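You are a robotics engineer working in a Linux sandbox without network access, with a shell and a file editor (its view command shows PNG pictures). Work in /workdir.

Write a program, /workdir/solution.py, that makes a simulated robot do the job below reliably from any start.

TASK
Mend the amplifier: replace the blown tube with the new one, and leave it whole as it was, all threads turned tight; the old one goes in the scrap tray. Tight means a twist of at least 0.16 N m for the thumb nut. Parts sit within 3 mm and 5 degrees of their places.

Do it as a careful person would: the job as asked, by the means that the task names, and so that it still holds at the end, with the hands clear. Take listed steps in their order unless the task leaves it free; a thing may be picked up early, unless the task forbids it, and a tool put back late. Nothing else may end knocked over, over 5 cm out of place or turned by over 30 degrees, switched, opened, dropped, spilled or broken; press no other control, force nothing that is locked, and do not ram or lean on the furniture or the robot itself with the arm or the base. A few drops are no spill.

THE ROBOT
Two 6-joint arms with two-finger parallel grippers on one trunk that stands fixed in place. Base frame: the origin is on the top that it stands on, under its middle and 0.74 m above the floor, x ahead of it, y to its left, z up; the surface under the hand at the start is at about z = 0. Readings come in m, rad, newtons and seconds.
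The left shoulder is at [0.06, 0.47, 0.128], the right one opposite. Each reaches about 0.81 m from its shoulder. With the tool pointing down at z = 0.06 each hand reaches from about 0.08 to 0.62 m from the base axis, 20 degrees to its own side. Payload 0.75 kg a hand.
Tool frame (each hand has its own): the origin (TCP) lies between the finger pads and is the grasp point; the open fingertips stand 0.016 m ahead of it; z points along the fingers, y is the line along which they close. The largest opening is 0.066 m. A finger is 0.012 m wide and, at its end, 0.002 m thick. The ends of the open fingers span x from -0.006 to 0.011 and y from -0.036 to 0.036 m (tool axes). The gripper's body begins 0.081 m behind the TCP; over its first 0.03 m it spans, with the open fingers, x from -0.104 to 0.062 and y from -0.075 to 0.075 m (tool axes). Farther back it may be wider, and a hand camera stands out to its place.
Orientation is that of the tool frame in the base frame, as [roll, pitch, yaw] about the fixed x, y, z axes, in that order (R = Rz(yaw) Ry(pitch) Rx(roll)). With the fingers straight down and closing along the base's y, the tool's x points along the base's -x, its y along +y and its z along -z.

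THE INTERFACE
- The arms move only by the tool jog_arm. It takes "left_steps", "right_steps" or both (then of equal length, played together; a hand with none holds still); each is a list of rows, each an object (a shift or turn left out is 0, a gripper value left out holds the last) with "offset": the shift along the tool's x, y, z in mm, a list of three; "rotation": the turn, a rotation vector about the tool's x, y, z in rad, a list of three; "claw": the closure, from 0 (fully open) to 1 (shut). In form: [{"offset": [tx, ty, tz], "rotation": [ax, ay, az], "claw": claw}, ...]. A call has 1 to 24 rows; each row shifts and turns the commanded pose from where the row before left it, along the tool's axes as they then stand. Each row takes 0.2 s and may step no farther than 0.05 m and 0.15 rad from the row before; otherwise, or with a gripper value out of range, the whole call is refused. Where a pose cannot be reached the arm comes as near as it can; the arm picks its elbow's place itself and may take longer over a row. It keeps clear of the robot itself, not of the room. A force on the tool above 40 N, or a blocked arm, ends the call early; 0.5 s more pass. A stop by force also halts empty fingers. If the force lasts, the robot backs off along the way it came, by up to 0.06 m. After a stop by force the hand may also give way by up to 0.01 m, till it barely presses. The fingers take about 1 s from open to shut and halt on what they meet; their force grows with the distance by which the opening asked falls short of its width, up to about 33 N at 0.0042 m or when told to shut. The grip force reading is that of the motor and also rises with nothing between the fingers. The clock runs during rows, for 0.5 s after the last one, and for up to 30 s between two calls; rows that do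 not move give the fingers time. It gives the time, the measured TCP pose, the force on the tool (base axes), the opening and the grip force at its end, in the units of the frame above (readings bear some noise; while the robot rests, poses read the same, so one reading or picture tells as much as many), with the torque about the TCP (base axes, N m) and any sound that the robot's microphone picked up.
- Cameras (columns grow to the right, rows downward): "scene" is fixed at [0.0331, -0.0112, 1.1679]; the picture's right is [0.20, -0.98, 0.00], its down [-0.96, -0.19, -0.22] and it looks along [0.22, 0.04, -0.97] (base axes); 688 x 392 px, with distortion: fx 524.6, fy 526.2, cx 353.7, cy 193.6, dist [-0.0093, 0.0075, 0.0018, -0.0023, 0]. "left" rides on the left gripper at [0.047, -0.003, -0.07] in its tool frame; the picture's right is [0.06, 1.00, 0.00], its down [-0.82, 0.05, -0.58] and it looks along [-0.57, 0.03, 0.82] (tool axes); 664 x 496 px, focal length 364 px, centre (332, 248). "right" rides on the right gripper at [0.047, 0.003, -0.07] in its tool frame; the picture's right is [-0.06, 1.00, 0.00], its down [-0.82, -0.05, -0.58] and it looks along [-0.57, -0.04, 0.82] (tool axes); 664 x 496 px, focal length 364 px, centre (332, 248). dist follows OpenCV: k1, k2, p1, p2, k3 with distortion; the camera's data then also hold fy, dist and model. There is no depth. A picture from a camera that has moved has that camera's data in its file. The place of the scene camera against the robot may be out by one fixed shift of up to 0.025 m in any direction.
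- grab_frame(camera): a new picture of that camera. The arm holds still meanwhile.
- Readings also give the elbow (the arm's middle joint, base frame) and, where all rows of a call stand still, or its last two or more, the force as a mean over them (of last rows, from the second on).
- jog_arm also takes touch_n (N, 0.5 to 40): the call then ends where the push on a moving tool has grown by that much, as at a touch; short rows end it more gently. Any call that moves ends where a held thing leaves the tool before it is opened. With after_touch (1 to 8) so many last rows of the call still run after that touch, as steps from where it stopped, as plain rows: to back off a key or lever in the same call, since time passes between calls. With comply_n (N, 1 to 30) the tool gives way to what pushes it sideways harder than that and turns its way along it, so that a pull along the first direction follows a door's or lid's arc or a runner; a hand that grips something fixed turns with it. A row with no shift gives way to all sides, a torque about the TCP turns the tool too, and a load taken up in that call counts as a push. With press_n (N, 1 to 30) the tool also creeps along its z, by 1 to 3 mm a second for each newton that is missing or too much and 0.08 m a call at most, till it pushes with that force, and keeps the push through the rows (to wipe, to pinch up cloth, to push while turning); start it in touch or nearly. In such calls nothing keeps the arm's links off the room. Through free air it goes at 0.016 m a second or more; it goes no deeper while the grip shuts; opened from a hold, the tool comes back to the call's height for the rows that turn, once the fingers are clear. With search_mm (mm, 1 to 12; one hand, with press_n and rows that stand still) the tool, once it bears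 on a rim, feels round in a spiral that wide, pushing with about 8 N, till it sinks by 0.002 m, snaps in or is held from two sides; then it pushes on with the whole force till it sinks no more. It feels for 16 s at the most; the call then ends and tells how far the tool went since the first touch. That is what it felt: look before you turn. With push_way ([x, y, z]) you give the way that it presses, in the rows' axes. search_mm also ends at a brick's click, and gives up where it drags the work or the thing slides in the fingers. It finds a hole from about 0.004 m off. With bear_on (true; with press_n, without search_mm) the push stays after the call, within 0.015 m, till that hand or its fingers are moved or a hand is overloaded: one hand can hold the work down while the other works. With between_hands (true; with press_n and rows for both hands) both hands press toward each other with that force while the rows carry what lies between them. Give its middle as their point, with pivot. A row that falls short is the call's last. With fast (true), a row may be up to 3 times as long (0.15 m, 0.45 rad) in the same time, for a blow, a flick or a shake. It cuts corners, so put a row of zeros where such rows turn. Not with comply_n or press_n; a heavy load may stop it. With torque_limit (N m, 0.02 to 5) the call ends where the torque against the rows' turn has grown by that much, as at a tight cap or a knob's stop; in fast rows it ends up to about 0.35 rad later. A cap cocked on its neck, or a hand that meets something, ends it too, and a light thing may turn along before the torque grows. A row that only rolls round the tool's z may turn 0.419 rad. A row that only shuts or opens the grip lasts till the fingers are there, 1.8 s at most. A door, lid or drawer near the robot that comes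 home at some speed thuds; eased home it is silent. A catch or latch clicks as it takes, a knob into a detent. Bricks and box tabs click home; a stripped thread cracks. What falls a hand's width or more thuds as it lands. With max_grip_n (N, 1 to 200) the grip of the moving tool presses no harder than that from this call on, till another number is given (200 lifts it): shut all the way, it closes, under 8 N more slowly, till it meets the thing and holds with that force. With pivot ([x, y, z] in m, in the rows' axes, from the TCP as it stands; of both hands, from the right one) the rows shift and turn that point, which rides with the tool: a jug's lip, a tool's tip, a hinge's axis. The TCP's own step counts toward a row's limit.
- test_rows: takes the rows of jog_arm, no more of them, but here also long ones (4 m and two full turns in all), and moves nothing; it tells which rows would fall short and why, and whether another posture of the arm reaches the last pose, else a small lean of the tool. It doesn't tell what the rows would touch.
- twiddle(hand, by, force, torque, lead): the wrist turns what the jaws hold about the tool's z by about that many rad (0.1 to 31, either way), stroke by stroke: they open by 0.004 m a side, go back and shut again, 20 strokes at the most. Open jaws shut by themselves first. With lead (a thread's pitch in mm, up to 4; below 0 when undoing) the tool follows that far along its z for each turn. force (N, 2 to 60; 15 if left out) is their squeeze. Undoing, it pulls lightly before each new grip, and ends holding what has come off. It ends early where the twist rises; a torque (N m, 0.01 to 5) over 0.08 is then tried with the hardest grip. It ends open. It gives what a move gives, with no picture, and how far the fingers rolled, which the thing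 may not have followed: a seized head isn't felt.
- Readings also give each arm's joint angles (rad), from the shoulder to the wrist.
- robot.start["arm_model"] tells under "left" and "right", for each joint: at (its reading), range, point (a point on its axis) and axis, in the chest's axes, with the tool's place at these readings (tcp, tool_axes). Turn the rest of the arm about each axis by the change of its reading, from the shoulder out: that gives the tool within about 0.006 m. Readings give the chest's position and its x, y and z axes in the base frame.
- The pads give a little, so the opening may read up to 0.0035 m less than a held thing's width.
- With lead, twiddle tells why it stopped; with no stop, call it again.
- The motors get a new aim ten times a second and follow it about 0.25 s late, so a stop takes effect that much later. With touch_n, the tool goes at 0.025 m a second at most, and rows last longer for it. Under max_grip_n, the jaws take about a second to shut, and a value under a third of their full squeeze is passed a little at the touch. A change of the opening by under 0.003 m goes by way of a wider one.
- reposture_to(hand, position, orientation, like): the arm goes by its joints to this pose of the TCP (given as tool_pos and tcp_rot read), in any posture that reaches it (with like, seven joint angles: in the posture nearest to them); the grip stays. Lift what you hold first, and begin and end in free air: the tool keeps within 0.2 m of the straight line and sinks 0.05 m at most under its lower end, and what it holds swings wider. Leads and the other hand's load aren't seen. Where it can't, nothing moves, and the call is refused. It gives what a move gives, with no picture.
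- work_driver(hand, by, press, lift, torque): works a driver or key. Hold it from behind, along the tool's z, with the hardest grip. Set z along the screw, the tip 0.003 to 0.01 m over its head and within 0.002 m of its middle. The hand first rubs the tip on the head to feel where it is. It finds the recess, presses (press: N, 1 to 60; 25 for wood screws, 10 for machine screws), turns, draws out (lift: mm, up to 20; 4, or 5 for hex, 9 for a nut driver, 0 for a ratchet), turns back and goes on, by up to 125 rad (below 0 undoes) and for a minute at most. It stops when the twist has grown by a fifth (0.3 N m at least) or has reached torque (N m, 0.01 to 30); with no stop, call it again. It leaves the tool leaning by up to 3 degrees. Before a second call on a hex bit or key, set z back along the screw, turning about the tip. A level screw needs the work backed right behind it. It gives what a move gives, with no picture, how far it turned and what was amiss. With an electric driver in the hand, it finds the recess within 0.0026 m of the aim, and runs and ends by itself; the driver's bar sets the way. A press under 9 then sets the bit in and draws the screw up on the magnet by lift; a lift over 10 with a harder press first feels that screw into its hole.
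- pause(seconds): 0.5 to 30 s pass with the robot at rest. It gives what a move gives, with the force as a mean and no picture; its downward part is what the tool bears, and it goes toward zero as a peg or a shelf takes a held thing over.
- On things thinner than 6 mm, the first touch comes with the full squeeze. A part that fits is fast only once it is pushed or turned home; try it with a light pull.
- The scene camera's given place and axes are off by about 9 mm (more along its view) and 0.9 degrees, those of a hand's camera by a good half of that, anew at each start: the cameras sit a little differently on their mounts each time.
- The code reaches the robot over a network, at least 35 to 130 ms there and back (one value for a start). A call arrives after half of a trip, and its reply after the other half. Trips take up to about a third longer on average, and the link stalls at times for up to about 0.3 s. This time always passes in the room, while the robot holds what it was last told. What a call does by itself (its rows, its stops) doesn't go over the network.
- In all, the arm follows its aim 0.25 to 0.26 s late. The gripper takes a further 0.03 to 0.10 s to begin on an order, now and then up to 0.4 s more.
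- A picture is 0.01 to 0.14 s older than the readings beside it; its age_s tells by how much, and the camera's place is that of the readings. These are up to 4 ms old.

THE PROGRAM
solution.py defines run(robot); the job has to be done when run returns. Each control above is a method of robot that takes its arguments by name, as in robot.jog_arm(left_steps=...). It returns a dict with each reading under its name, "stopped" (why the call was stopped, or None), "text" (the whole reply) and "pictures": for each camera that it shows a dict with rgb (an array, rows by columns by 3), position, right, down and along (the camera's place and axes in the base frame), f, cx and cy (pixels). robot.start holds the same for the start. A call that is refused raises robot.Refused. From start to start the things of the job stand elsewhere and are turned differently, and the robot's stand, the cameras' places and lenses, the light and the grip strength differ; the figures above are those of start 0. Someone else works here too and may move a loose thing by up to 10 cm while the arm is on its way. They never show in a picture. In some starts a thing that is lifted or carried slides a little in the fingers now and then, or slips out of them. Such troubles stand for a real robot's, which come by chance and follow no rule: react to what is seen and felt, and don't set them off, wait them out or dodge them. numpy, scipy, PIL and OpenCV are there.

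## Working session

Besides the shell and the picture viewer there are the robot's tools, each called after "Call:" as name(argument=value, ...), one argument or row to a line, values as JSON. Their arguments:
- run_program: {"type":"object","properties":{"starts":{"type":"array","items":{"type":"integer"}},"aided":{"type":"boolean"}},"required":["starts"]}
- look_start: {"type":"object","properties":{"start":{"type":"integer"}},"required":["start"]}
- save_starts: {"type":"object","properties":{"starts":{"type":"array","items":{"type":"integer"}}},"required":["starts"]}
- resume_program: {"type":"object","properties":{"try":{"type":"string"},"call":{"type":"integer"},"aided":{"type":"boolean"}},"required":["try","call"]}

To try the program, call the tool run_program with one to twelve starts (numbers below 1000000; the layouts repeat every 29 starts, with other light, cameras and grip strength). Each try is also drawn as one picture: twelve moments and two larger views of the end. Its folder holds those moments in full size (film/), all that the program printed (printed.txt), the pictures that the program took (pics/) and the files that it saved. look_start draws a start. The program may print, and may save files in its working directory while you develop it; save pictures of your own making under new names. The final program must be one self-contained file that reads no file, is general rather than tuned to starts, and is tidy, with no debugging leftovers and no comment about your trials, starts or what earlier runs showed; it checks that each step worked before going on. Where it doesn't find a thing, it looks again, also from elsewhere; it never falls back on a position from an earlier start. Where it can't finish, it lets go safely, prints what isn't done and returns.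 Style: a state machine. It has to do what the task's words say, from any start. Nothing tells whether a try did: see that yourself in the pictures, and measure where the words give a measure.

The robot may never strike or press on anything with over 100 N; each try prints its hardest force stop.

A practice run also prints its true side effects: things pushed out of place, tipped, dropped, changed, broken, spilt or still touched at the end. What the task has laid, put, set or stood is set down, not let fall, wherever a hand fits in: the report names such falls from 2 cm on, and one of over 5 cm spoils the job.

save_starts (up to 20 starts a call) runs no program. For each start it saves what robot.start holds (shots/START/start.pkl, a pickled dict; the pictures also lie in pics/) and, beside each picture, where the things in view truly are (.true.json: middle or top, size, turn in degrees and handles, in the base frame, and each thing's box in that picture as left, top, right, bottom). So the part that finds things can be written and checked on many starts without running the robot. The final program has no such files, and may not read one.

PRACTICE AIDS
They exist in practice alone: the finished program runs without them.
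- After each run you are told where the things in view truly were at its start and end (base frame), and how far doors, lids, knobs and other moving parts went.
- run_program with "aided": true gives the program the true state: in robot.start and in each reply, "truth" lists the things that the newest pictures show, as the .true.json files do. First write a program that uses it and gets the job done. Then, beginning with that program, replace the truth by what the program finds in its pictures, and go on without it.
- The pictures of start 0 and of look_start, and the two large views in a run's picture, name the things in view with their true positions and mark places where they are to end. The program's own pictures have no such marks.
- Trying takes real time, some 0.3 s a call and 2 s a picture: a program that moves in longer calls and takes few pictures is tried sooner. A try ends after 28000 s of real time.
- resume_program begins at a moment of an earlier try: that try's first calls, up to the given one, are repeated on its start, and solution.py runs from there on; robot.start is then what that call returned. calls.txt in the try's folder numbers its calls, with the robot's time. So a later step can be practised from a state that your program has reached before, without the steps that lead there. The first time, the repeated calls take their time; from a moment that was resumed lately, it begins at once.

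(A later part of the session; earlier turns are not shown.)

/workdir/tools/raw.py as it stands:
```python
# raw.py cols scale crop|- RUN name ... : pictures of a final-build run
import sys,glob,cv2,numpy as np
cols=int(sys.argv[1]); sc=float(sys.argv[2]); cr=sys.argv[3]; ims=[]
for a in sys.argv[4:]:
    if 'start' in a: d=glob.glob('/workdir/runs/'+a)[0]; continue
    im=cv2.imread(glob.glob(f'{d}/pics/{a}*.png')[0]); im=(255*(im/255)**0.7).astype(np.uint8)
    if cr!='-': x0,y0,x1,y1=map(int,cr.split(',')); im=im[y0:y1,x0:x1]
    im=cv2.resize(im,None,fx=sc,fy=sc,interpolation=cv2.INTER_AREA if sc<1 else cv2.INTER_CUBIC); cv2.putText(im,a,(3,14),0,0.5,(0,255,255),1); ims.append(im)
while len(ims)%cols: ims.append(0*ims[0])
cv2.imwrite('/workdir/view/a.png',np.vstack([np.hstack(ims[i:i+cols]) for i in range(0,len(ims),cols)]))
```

View /workdir/view/a.png

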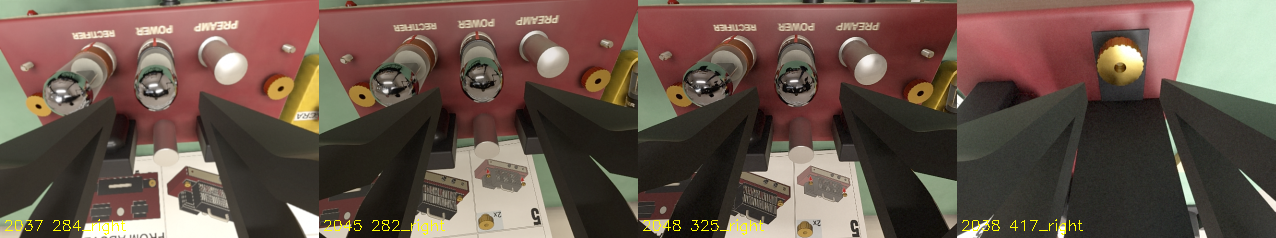

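```bash
cd /workdir; ls; cmp solution.py old/final_v12.py && echo same; wc -l solution.py
```

```text
__pycache__
exp
old
pics
runs
shots
solution.py
src
start0
tools
view
same
2235 solution.py
```

```bash
cd /workdir; cat runs/040_start2043/printed.txt | head -40; python3 tools/raw.py 3 0.6 - 040_start2043 219_l 221_l 340_l 343_l 345_l 349_l 2>&1 | tail
```

```text
Trouble in the step find: the new tube is nowhere to be seen.
The amplifier is mended and the blown tube is in the scrap tray.
```

View /workdir/view/a.png

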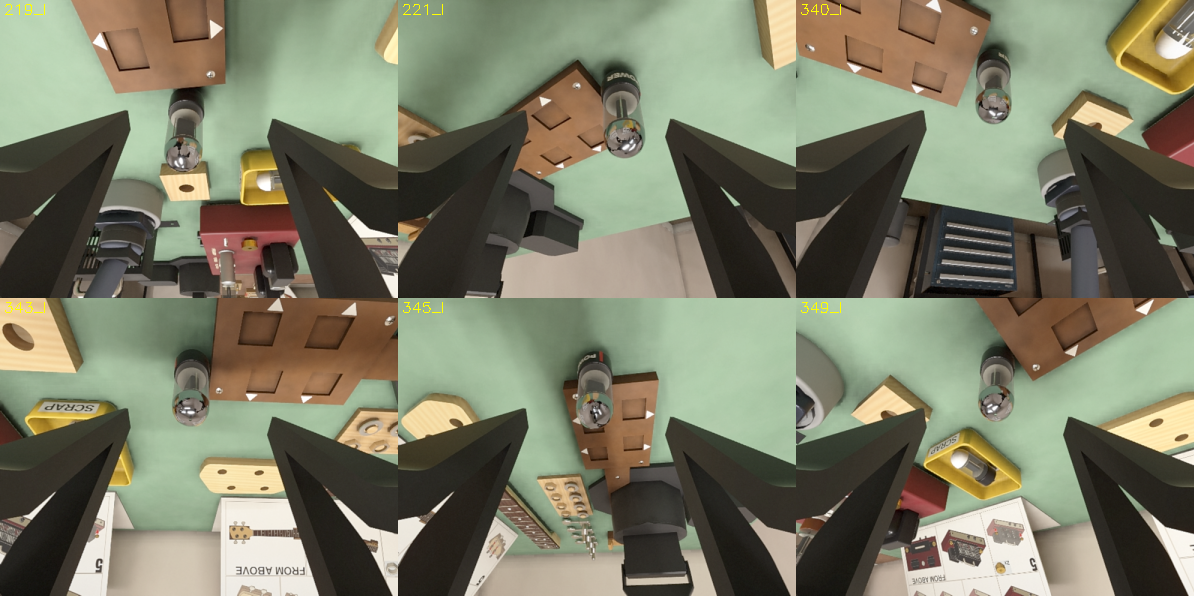

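```bash
cd /workdir; cat src/50_things.py
```

```text
# ---------------------------------------------------------------- loose things

def tipped(angles, count):
    return [turn(level(way) * angle * DEG) for angle in angles for way in circle(count)]


def tilt_of(grasp):
    return math.atan2(-grasp[2, 0], -grasp[2, 2])


def heading_of(grasp):
    return wrap(bearing(grasp[:3, 1]) - math.pi / 2)


def crosswise(grasp):
    return grasp[2, 2] > -0.5


def lengthwise(grasp):
    return grasp[2, 2] < -math.cos(10 * DEG)


class Thing:
    """A loose thing.  Its pose is kept in the frame of the hand that holds it, else of the amplifier."""

    COLOUR, LEAST_SCORE, SIGHT, REACH = 'grey', 0.5, 0.19, 0.53
    RESTS = [np.eye(3)]     # the turns in which it is sought
    TILTS = (0,)            # degrees at which it rests on a flat surface

    def __init__(self, name, solids, arm, seat=None, seated=True):
        self.name, self.solids, self.arm, self.seat = name, solids, arm, seat
        self.points = filling(solids)
        self.middle = (self.points.min(0) + self.points.max(0)) / 2
        self.local, self.sure = (seat, True) if seated else (None, False)
        self.holder, self.parked = None, False
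        self.mishaps = 0    # since it last changed hands

    @property
    def parent(self):
        return self.holder.pose if self.holder else self.arm.calibration.amplifier

    @property
    def pose(self):
        return self.parent @ self.local

    @pose.setter
    def pose(self, pose):
        self.local = inv(self.parent) @ pose

    @property
    def centre(self):
        return apply(self.pose, self.middle)

    @property
    def upright(self):
        return self.pose[2, 2] > math.cos(10 * DEG)

    @property
    def gape(self):
        """How wide the fingers open for it: a fallen thing may lie in a narrow place."""
        return self.OPENING if self.upright else min(self.OPENING, 38 * MM)

    def hand_to(self, arm):
        pose = self.pose
        if self.holder:
            self.holder.held = None
        self.holder, self.pose, self.mishaps = arm, pose, 0
        if arm:
            arm.held, self.local = self, self.centred()

    def centred(self):
        """Its pose in the hand, with its axis midway between the fingers."""
        axis, foot = self.local[:3, 2:].T
        return frame(turn(turn_between(axis, axis * [1, 0, 1])) @ self.local[:3, :3], foot * [1, 0, 1])

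    def offset(self, goal):
        """How far the foot is beside, and how far above, a pose in the amplifier's frame."""
        foot = self.points[self.points[:, 2] < 1 * MM]
        gaps = apply(self.pose, foot) - apply(self.arm.calibration.amplifier @ goal, foot)
        return norm(gaps.mean(0)[:2]), gaps[:, 2].max()

    def near_seat(self, beside, above):
        return self.sure and self.upright and all(np.less(self.offset(self.seat), (beside, above)))

    def obstacle(self):
        return placed(self.solids, self.pose)

    def seat_for(self, grasp):
        """Its place in the amplifier if it can be fitted with this grasp, else None."""
        return self.seat

    def askew(self, grasp):
        """Whether the fingers will turn it in some unknown way as they close."""
        return False

    def rest_for(self, grasp):
        """How it is put down with this grasp: upright if the hand can tilt so far, else by quarter turns."""
        tilt = tilt_of(grasp)
        left = tilt - np.sign(tilt) * math.pi / 2 * ((abs(tilt) + 30 * DEG) // (math.pi / 2))
        rotation = turn(level(heading_of(grasp) + math.pi / 2) * (tilt - np.clip(left, -43 * DEG, 52 * DEG)))
        return frame(rotation, -UP * (self.points @ rotation[2]).min())

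    def settled(self, pose):
        """The pose with the tilt of a flat rest, and on the table if near it; None if it leans on something."""
        lean = turn_between(UP, pose[:3, 2])
        change = min((tilt * DEG - math.acos(np.clip(pose[2, 2], -1, 1)) for tilt in self.TILTS), key=abs)
        pose = swung(pose, unit(lean) * change, apply(pose, self.middle))
        gap = apply(pose, self.points)[:, 2].min()
        return raised(pose, -gap * (gap < 8 * MM)) if abs(change) < 10 * DEG else None

    def twins(self, pose):
        """Poses that are easily mistaken for this one."""
        return []

    def resembles(self, view, pose):
        """Whether the colours inside the outline suit."""
        return True

    def study(self, views, moved):
        """Read from the pictures what its outline does not tell."""

    @staticmethod
    def headings(pose, steepest):
        """Headings, in a round thing's frame, with the slopes at which the fingers would close."""
        first = bearing(pose[2]) if abs(pose[2, 2]) < math.cos(5 * DEG) else 0.0
        slopes = [(heading, abs(pose[2, :3] @ level(heading + math.pi / 2))) for heading in first + circle(24)]
        return [(heading, slope) for heading, slope in slopes if slope < steepest]

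    def grasps(self, pose):
        """Its holds with their costs, each raised till the fingertips clear what it lies on."""
        tips, floor, back = corners(finger_solids(self.gape)), apply(pose, self.points)[:, 2].min(), inv(pose)
        found = []
        for cost, hold in self.holds(pose):
            lift = max(floor + 3 * MM - apply(pose @ hold, tips)[:, 2].min(), 0)
            if lift < 9 * MM:
                found.append((cost, back @ drawn_up(pose @ hold, lift)))
        return found


class Nut(Thing):
    COLOUR, LEAST_SCORE, WIDTH, OPENING, ROOM, ENTRY = 'brass', 0.55, 23 * MM, 34 * MM, 7 * MM, 16 * MM
    RESTS, TILTS = [np.eye(3)] + tipped((47, 90), 12) + tipped((180,), 1), (0, 47, 90, 180)
    HAND_TILTS = (15, 21, 0, -20, 35, 48, -42, 70, -70, 90, -90, 115, -115, 138, -132, 160, -160, 180)
    REACH = 0.57
    turns, tight = THREAD_TURNS, True
    heading, tilt, swing = 0.0, 15, math.pi / 2     # how the hand stands on it, and rolls to either side

    @property
    def seated(self):
        return self.near_seat(3.5 * MM, 9 * MM)

    @property
    def done(self):
        return self.tight

    @property
    def to_undo(self):
        """The turns that are left before the last, short stroke that frees it."""
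        return self.turns + 1 / 8 - self.swing / math.tau

    @property
    def to_wind(self):
        """The turns that are left before it may meet the flange."""
        return THREAD_TURNS - 1 / 4 - self.turns

    def leave_to(self, arm):
        """Let the arm from across the cage turn it, in shorter strokes."""
        seat = arm.calibration.amplifier @ self.seat
        side = np.sign(arm.outward(seat) @ seat[:3, 1])
        self.arm, self.heading, self.tilt, self.swing = arm, side * math.pi / 4, 21, math.pi / 4

    @staticmethod
    def grasp(heading, tilt):
        """Near upright the nut lies on the wrist's axis, to be turned; else in the middle of the pads."""
        aside = -4.5 * MM if abs(tilt) > 30 else 0.0
        return hand_pose((0, 0, 11.5 * MM), heading, tilt * DEG) @ frame(None, (aside, 0, -11 * MM))

    def stood(self, pose):
        """The upright pose that takes about the same room."""
        return frame(None, np.r_[apply(pose, self.middle)[:2], apply(pose, self.points)[:, 2].min()])

    def holds(self, pose):
        """By the rim, best so that it can be stood up; in need, any way round."""
        for (heading, _), tilt in itertools.product(self.headings(pose, 0.1), self.HAND_TILTS):
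            grasp = self.grasp(heading, tilt)
            yield abs(tilt - self.tilt) / 20 + 6 * (1 - self.rest_for(grasp)[2, 2]), grasp
        for heading, tilt in itertools.product(circle(24), (15, 0, 30, -15, 45, -30)):
            grasp = inv(pose) @ self.stood(pose) @ self.grasp(heading, tilt)
            if self.askew(grasp):
                yield 40 + 2 * abs(grasp[2, 1]) + abs(tilt) / 30, grasp

    def askew(self, grasp):
        return abs(grasp[2, 1]) > 0.1

    def seat_for(self, grasp):
        suits = self.tilt - 9 < tilt_of(grasp) / DEG < 30 and not self.askew(grasp)
        return spun(self.seat, self.heading - heading_of(grasp)) if suits else None


class Tube(Thing):
    LEAST_SCORE, WIDTH, OPENING, ROOM, ENTRY = 0.48, 29.5 * MM, 46 * MM, 35 * MM, 16 * MM
    RESTS, TILTS = [np.eye(3)] + tipped((30,), 12) + tipped((92,), 24), (0, 92)
    WHITENESS = (0, 0.28)   # of the dome
    marked = True           # whether the stripe's side is known

    @property
    def seated(self):
        return self.near_seat(4 * MM, 5 * MM)

    @property
    def done(self):
        return self.seated and self.marked and abs(split(self.local)[1]) < 3.5 * DEG

    @staticmethod
    def by_glass(heading, tilt=0):
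        return hand_pose((0, 0, 60 * MM), heading, tilt * DEG) @ frame(None, (-2 * MM, 0, -6 * MM))

    @staticmethod
    def across(heading, tilt, height=21):
        return hand_pose((0, 0, height * MM), heading, tilt * DEG) @ frame(None, (-4 * MM, 0, -5 * MM))

    def holds(self, pose):
        """The best hold is along the glass, with the camera on the stripe's side; the next is across the base."""
        for heading, slope in self.headings(pose, 0.55):
            awkward = 20 * max(slope - 0.1, 0)
            yield awkward + 1.5 * abs(wrap(heading)), self.by_glass(heading)
            for tilt in (18, -18, 30, -30, 45, -45):
                yield awkward + 9 + abs(tilt) / 40, self.by_glass(heading, tilt)
            for sign, tilt, height in itertools.product((1, -1), (90, 80, 105, 120), (21, 42, 62)):
                yield awkward + height / 3.5 + abs(tilt - 90) / 30, self.across(heading, sign * tilt, height)

    def second_grasps(self):
        """Grasps on the end that the holding hand leaves free, the best first."""
        if crosswise(inv(self.local)):
            return [self.by_glass(heading) for heading in sorted(circle(18), key=abs)]
        return [self.across(heading, tilt) for heading in sorted(circle(8), key=abs) for tilt in (-90, 90)]

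    def seat_for(self, grasp):
        suits = self.marked and lengthwise(grasp) and abs(heading_of(grasp)) < 50 * DEG and grasp[2, 3] < 80 * MM
        return self.seat if suits else None

    def twins(self, pose):
        return [swung(pose, UP * math.pi, apply(pose, self.middle))] if abs(pose[2, 2]) < 0.2 else []

    def resembles(self, view, pose):
        dome = view.cover([self.solids[-1].moved(pose)], 0) > view.hidden
        return dome.sum() < 50 or self.WHITENESS[0] <= view.maps['white'][dome].mean() <= self.WHITENESS[1]

    def study(self, views, moved):
        """Turn the pose about its axis so that the red stripe is where the pictures show it."""
        self.marked &= not moved
        angles = circle(180)
        normals = -np.array([level(a) for a in angles])
        points = normals[:, None] * 15.8 * MM + UP * np.array([18, 21, 24])[:, None] * MM
        for view in views:
            eye = apply(inv(self.pose), view.pose[:3, 3])
            pixels = view.project(apply(self.pose, points))
            sight = eye - points[:, 1]
            facing = ((unit(sight[:, :2]) * normals[:, :2]).sum(1) > 0.3) & ((unit(sight) * normals).sum(1) > 0.08)
            r, g, _ = np.moveaxis(sample(view.image, pixels).mean(1) + 10, 1, 0)
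            red = np.log(r / g)
            ridge = (red - np.maximum(np.roll(red, 7), np.roll(red, -7))) * (facing & view.shows(pixels).all(1))
            if ridge.max() > 0.18 and norm(eye) < 0.35:
                weights = (ridge - ridge.max() / 2).clip(0) * (abs(wrap(angles - angles[ridge.argmax()])) < 0.2)
                self.pose, self.marked = spun(self.pose, bearing(-weights @ normals)), True


class BlownTube(Tube):
    WHITENESS = (0.18, 1)


class Cage(Thing):
    COLOUR, WIDTH, OPENING, ROOM, ENTRY = 'dark', 6.3 * MM, 36 * MM, 45 * MM, 16 * MM
    RESTS, SIGHT = [turn(UP * yaw / 2) for yaw in circle(18)], 0.3

    @property
    def seated(self):
        return self.near_seat(3.5 * MM, 3.5 * MM)

    done = seated

    def offset(self, goal):
        holes = np.array([(0, STUD_Y, 0), (0, -STUD_Y, 0)])
        gaps = apply(self.pose, holes) - apply(self.arm.calibration.amplifier @ goal, holes)
        return norm(gaps[:, :2], axis=1).max(), gaps[:, 2].max()

    def holds(self, pose):
        yield 0, hand_pose((0, 0, 120.5 * MM), math.pi / 2)


class Block(Thing):
    """A thing that stands flat on the table and is never picked up."""

    COLOUR, RESTS = 'wood', Cage.RESTS

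    def study(self, views, moved):
        self.pose = flat_pose(*self.pose[:2, 3], bearing(self.pose[:, 0]))


class Tray(Block):
    COLOUR, SIGHT = 'yellow', 0.26

    def obstacle(self):
        return placed(TRAY_WALLS, self.pose)

    def contains(self, thing):
        return (self.local is not None and thing.sure and not thing.holder
                and all(abs(apply(inv(self.pose), thing.centre)) < (0.055, 0.035, 0.052)))
```

```bash
cd /workdir; cat src/60_bench.py
```

```text
# ---------------------------------------------------------------- the bench

class TableMap:
    """Where the table was seen bare, and where the leaflets stand."""

    PITCH = 2.5 * MM

    def __init__(self):
        self.grid = table_grid((-0.15, 0.7), (-0.7, 0.7), self.PITCH)
        self.bare, self.ever_bare, self.paper = np.zeros((3, *self.grid.shape[:2]), bool)

    def cells(self, points):
        return (points[..., :2] - self.grid[0, 0, :2]) / self.PITCH

    def read(self, layer, points):
        row, column = np.moveaxis(self.cells(points).round().clip(0, np.subtract(layer.shape, 1)).astype(int), -1, 0)
        return layer[row, column]

    def cover(self, solids, eye=100 * UP, margin=0):
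        """The cells that these solids hide from an eye."""
        mask = np.zeros(self.bare.shape, np.uint8)
        for solid in solids:
            shadow = eye + (solid.points - eye) * eye[2] / np.maximum(eye[2] - solid.points[:, 2:], 0.02)
            paint_hull(mask, self.cells(shadow)[:, ::-1], margin + round(solid.radius / self.PITCH))
        return mask > 0

    def room(self, free):
        """Each cell's distance from the nearest one that is not free."""
        return cv2.distanceTransform(free.astype(np.uint8), cv2.DIST_L2, 5) * self.PITCH

    def note(self, view, solids):
        eye, pixels = view.pose[:3, 3], view.project(self.grid)
        seen = view.shows(pixels) & (norm(self.grid - eye, axis=-1) < 3 * eye[2])
        green = seen & (sample(view.maps['green'], pixels) > 0.5)
        seen &= ~self.cover(solids, eye, 3)
        self.bare = green | self.bare & ~seen
        self.ever_bare |= green
        self.paper |= seen & (sample(view.maps['white'], pixels) > 0.5)

    def leaflet_room(self):
        """Each cell's distance from the leaflets and from the unknown at the map's rim."""
        paper = cv2.GaussianBlur((self.paper & ~self.ever_bare).astype(np.float32), (0, 0), 0.02 / self.PITCH) > 0.4
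        _, patch, stats, _ = cv2.connectedComponentsWithStats(paper.astype(np.uint8))
        paper &= stats[patch, 4] > (0.08 / self.PITCH) ** 2
        return self.room(~paper & (abs(self.grid).max(2) < 0.64))


@functools.lru_cache
def hand_points(millimetres):
    """Points of the fingers at this opening, and of the skin of the gripper's body."""
    body = filling(GRIPPER, 0.011)
    skin = np.min([solid.distance(body) for solid in GRIPPER], axis=0) > -5 * MM
    return filling(finger_solids(millimetres * MM, whole=True), 0.01), body[skin]


class Bench:
    """What is known of the things on the table, and the looks that keep it true."""

    def __init__(self, robot):
        self.robot, self.calibration, self.table = robot, Calibration(), TableMap()
        self.arms = self.left, self.right = [Arm(robot, side, self.calibration) for side in ('left', 'right')]
        self.nuts = [Nut(f'{arm.side} thumb nut', NUT, arm, NUT_SEATS[arm.side]) for arm in self.arms]
        self.cage = Cage('cage', CAGE, self.right, CAGE_SEAT)
        self.old = BlownTube('blown tube', TUBE, self.right, TUBE_SEAT)
        self.new = Tube('new tube', TUBE, self.right, TUBE_SEAT, seated=False)
        self.tray = Tray('scrap tray', TRAY, self.left, seated=False)
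        self.tube_rest = Block('tube rest', TUBE_REST, self.left, seated=False)
        self.things = [*self.nuts, self.cage, self.old, self.new, self.tray, self.tube_rest]
        self.sighted = False

    @property
    def amplifier(self):
        return self.calibration.amplifier

    def other(self, arm):
        return self.left if arm is self.right else self.right

    # ---- solids

    def fitted(self):
        """The loose things that now count as parts of the amplifier."""
        return [thing for thing in (*self.nuts, self.cage)
                if thing.seated and not thing.holder and (thing is self.cage or thing.tight)]

    def landmarks(self, without=None):
        """The amplifier as it now is, in its own frame."""
        parts = [solid for thing in self.fitted() if thing is not without
                 for solid in placed(thing.solids, thing.local)]
        studs = [solid for nut in self.nuts if not nut.seated for solid in placed(STUD, nut.seat)]
        return CHASSIS + ([] if self.cage.near_seat(0.02, 0.03) else UNDER_CAGE) + studs + parts

    def loose(self, without=None):
        left_out = [without, *self.fitted()]
        if self.cage.near_seat(0.02, 0.03):
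            left_out += [tube for tube in (self.old, self.new) if tube.seated]
        return [solid for thing in self.things if thing not in left_out and thing.local is not None
                for solid in thing.obstacle()]

    def solids(self, without=None):
        return placed(self.landmarks(without), self.amplifier) + TRUNK + self.loose(without)

    def floor(self, point, without=None):
        """The height of what would bear a thing at this point: the deck, the tube rest or the table."""
        def over(solid, pose):
            return solid.distance(apply(inv(pose), point * [1, 1, 0] + UP * solid.middle[2])) < 0

        rest = self.tube_rest
        on_rest = rest is not without and rest.local is not None and over(TUBE_REST[0], rest.pose)
        return np.maximum(DECK * over(CHASSIS[0], self.amplifier), TUBE_REST_TOP * on_rest)

    # ---- looks

    def align(self, view, camera, least_score=0.5):
        """Correct the calibration by the amplifier's outline; camera(x) is the camera's pose."""
        others = placed(TRUNK + self.loose(), inv(self.amplifier))
        view.exact = self.calibration.update(
            view, self.landmarks(), lambda x: inv(flat_pose(*x[:3])) @ camera(x), least_score, others=others)
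        view.pose = camera(self.calibration.x)

    def seek(self, view, camera):
        """Seek the amplifier anew.  The things beside it stay where they are."""
        before = self.calibration.x.copy(), self.calibration.cov.copy()
        beside = [(thing, thing.pose) for thing in self.things
                  if thing.local is not None and not thing.holder and self.floor(thing.centre) < DECK]
        for pose in amplifier_guesses(view, self.landmarks()):
            self.calibration.set_amplifier(pose, 0.02)
            self.align(view, camera, 0.6)
            if view.exact:
                self.sighted = True
                break
            self.calibration.x, self.calibration.cov = map(np.copy, before)
        for thing, pose in beside:
            thing.pose = pose

    def take_in(self, view, camera, seek):
        if self.sighted:
            self.align(view, camera)
        if seek and not view.exact:
            self.seek(view, camera)

    def look(self, arm, at_other_hand=False, seek=False):
        """A picture of a hand's camera."""
        view = arm.view_of(self.robot.grab_frame(camera=arm.side)['pictures'][arm.side])
        view.hidden = view.cover(placed(finger_solids(arm.width, whole=True), arm.pose)
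                                 + ([] if at_other_hand else self.other(arm).solids()), 4)
        self.take_in(view, lambda x: arm.forward(arm.joints + arm.offsets(x)) @ arm.mount(x), seek)
        if self.sighted and not seek:
            self.table.note(view, self.solids() + self.other(arm).solids())
        return view

    def overview(self, seek=False):
        """A picture of the scene camera, which the trunk helps to place as long as the amplifier cannot."""
        view = View(self.robot.grab_frame(camera='scene')['pictures']['scene'])
        stated, arms = view.pose, self.left.solids() + self.right.solids()

        def camera(x):
            return stated @ step_pose(x[self.calibration.index['scene']])

        view.pose = camera(self.calibration.x)
        view.hidden = view.cover(arms, 5)
        if not self.sighted:
            self.calibration.update(view, TRUNK, camera, 0.55)
            view.pose = camera(self.calibration.x)
        self.take_in(view, camera, seek)
        if view.exact and not seek:
            self.table.note(view, self.solids() + arms)
        return view

    def guesses(self, thing, views, others, within):
        """Poses in which the thing would explain patches of its colour, the likeliest first."""
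        warm = ('brass', 'yellow', 'wood')
        alike = [s for s in others if s.colour not in ('red', 'wood') and (s.colour in warm) == (thing.COLOUR in warm)]
        size = norm(thing.points - thing.middle, axis=1).max()
        shifts = table_grid((-0.5, 0.51), (-0.5, 0.51), 1 / 16).reshape(-1, 3) * size
        found = []
        for view in views:
            mask = (view.maps[thing.COLOUR] > 0.5) & (view.hidden + view.cover(alike, 2) == 0)
            mask = cv2.morphologyEx(mask.astype(np.uint8), cv2.MORPH_OPEN, np.ones((3, 3)))
            for (area, pixel), floor in itertools.product(blobs(mask, 12)[:30], (0, TUBE_REST_TOP, DECK)):
                at = view.on_plane(pixel, floor + thing.middle[2])
                share = area * (norm(at - view.pose[:3, 3]) / size / view.focal) ** 2
                strayed = thing.local is not None and norm((at - thing.centre)[:2]) > within + size / 2
                if strayed or not (0.15 < share < 4 and -0.15 < at[0] < 0.56 and abs(at[1]) < 0.56):
                    continue
                near = [s for s in others if s.distance(at) < size + 0.1]
                for rest in thing.RESTS:
                    height = floor + (rest @ thing.middle)[2] - (thing.points @ rest[2]).min()
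                    centre = view.on_plane(pixel, height)
                    borne = self.floor(centre + shifts, thing) == floor
                    if borne.any():
                        pose = frame(rest, centre - rest @ thing.middle)
                        merit = merits(views, thing.solids, pose, shifts[borne], near)
                        best = shifted(pose, shifts[borne][merit.argmax()])
                        found.append((merit.max() + 0.05 * (rest[2, 2] > 0.99), best))
        return [pose for merit, pose in sorted(found, key=lambda guess: -guess[0])[:6] if merit > 0.2]

    def stands_out(self, thing, pose, view, others):
        """Whether most of the thing is in the picture, with the table or known things round it."""
        solids, scale = placed(thing.solids, pose), view.focal / norm(pose[:3, 3] - view.pose[:3, 3])
        ring = view.cover(solids, int(3 + 0.012 * scale)) > view.cover(solids, int(1 + 4 * MM * scale)) + view.hidden
        return (view.share(apply(pose, thing.points)) > 0.5 and ring.any()
                and np.maximum(view.maps['green'], view.cover(others, 1))[ring].mean() > 0.6)

    def locate(self, thing, views, within=0.0):
        """Find a thing at rest where it was, or within this distance of there."""
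        others, found = self.solids(thing), []

        def weigh(guess, moved, askew=False):
            flat, shown = thing.settled(guess), views
            start, turns = (guess, (6 + 8 * askew,) * 3) if askew or flat is None else (flat, (1, 1, 6))
            if len(views) > 3:
                shown = sorted(views, key=lambda view: view.merits(thing.solids, start, np.zeros((1, 3)), others))[-3:]
            fit = fit_thing(shown, thing.solids, start, turns, (4, 4, 2), others)
            if (fit.score < thing.LEAST_SCORE or fit.merit < 0.2 + 0.1 * moved or fit.count < 12
                    or not thing.resembles(shown[-1], fit.pose)):
                return
            if not moved or (min(s.distance(apply(fit.pose, thing.middle)) for s in others) > -4 * MM
                             and any(self.stands_out(thing, fit.pose, view, others) for view in shown)):
                favour = -0.12 if askew else 0.1 * (start[2, 2] > 0.99)
                found.append((fit.score + fit.merit + favour - 0.12 * moved, fit, moved))
                found.sort(key=lambda entry: -entry[0])

        if thing.local is not None:
            weigh(thing.pose, False)
            for twin in thing.twins(thing.pose):
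                weigh(twin, True)
        if within and not any(fit.score > 0.8 for _, fit, _ in found):
            for guess in self.guesses(thing, views, others, within):
                weigh(guess, True)
        if within and found and found[0][1].score < 0.75:
            weigh(found[0][1].pose, found[0][2], askew=True)
        if found:
            _, fit, moved = found[0]
            thing.pose = fit.pose
            thing.study(views, moved)
        return bool(found)

    def gauge(self, thing, views, sideways=0.7):
        """Measure how a held thing sits in the fingers, between which it may have slid or turned."""
        hand, others, found = thing.holder.pose, self.solids(thing), []
        pads = np.array([3, 0, 8]) * MM
        for swing, slide, wide in ((0, 0, 1), (0, 0, 2.5), (0, 10, 2), (14, 0, 2), (-14, 0, 2),
                                   (28, 0, 2), (-28, 0, 2), (0, 22, 2)):
            slid = drawn_up(hand, -slide * MM) @ swung(thing.centred(), (0, swing * DEG, 0), pads)
            guess = slid if wide > 1 else thing.pose
            fit = fit_thing(views, thing.solids, guess, (1 + wide, 3.5 * wide, 1 + wide),
                            (sideways + 2 * wide, sideways, sideways + 2 * wide), others, hand, tries=round(3 * wide))
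            found.append((fit.score + fit.merit - 0.05 * wide - 0.002 * (abs(swing) + 2 * slide), fit))
            if fit.score > 0.8:
                break
        fit = max(found, key=lambda entry: entry[0])[1]
        if fit.score < thing.LEAST_SCORE or fit.count < 12:
            return False
        thing.pose = fit.pose
        thing.study(views, moved=False)
        return True

    # ---- room

    def clearance(self, arm, without=None, width=None, load=None, beside=None):
        """A function that tells, for a pose of the hand, how far the arm stays from all else.

        beside are solids that stand in for the other arm.
        """
        solids = self.solids(without) + (self.other(arm).solids() if beside is None else beside)
        fingers, body = hand_points(round((width or arm.width) / MM))
        tips = np.vstack([fingers, apply(load.local, load.points)]) if load else fingers
        allowance = np.r_[np.full(len(tips), 6 * MM), np.zeros(len(body)), np.full(6, -0.04)]
        allowance[:len(fingers)] *= ramp(fingers[:, 2], -0.04, 0)
        clutter = np.r_[np.zeros(len(tips)), np.full(len(body) + 6, 0.024)]
        hand, table, leaflets = np.vstack([fingers, body]), self.table, self.table.leaflet_room()

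        def room(pose):
            forearm = np.linspace(*arm.links(arm.inverse(pose))[1:], 6)
            points = np.vstack([apply(pose, tips), apply(pose, body), forearm])
            least = np.minimum(points[:, 2] - clutter * ~table.read(table.ever_bare, points),
                               np.maximum(table.read(leaflets, points), points[:, 2] - 0.27))
            for solid in solids:
                near = ((points - solid.middle) ** 2).sum(1) < (solid.size + 0.07) ** 2
                least[near] = np.minimum(least[near], solid.distance(points[near]))
            return min((least + allowance).min(), arm.own_room(pose, hand))
        return room

    def spots(self, thing, roomy):
        """Poses in which a held thing can stand free on the table or the deck, the handiest or the roomiest first."""
        handy, wanted, worth = ((0.3, 0.46), 0.07, 0.6) if roomy else ((0.24, thing.REACH), thing.ROOM, 0.25)
        table, (body, *rest) = self.table, self.solids(thing)
        deck = table.room(table.cover([body])) > 4 * MM
        taken = table.cover(rest) | table.cover(self.loose(thing), margin=8)
        room = table.room((table.bare & ~table.cover([body], margin=1) | deck) & ~taken)
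        stride, yaws = (6, circle(12)) if thing is self.cage else (2, [0.0])
        cells = table.grid[::stride, ::stride][room[::stride, ::stride] > 0.015]
        cells[:, 2] = self.floor(cells)
        reaches = [norm(cells[:, :2] - arm.shoulder[:2], axis=1) for arm in (thing.arm, thing.holder)]
        effort = (norm(cells - thing.pose[:3, 3], axis=1) + 0.5 * reaches[0] * (thing is self.cage)
                  + 3 * sum(abs(reach - reach.clip(*handy)) for reach in reaches)
                  + 0.4 * ramp(norm(cells, axis=1), 0.15, 0.09))
        costs = []
        for yaw in yaws:
            least = table.read(room, cells[:, None] + apply(flat_pose(0, 0, yaw), thing.points)).min(1)
            costs.append(np.where(least > 7 * MM, effort + 0.05 * abs(yaw) - worth * ramp(least, 0, wanted), np.inf))
        costs, apart = np.array(costs), 0.012
        while np.isfinite(costs).any():
            k, i = np.unravel_index(costs.argmin(), costs.shape)
            yield flat_pose(*cells[i, :2], yaws[k], cells[i, 2])
            costs[k, norm(cells - cells[i], axis=1) < apart] = np.inf
            apart = min(apart + 1 * MM, 0.05)
```

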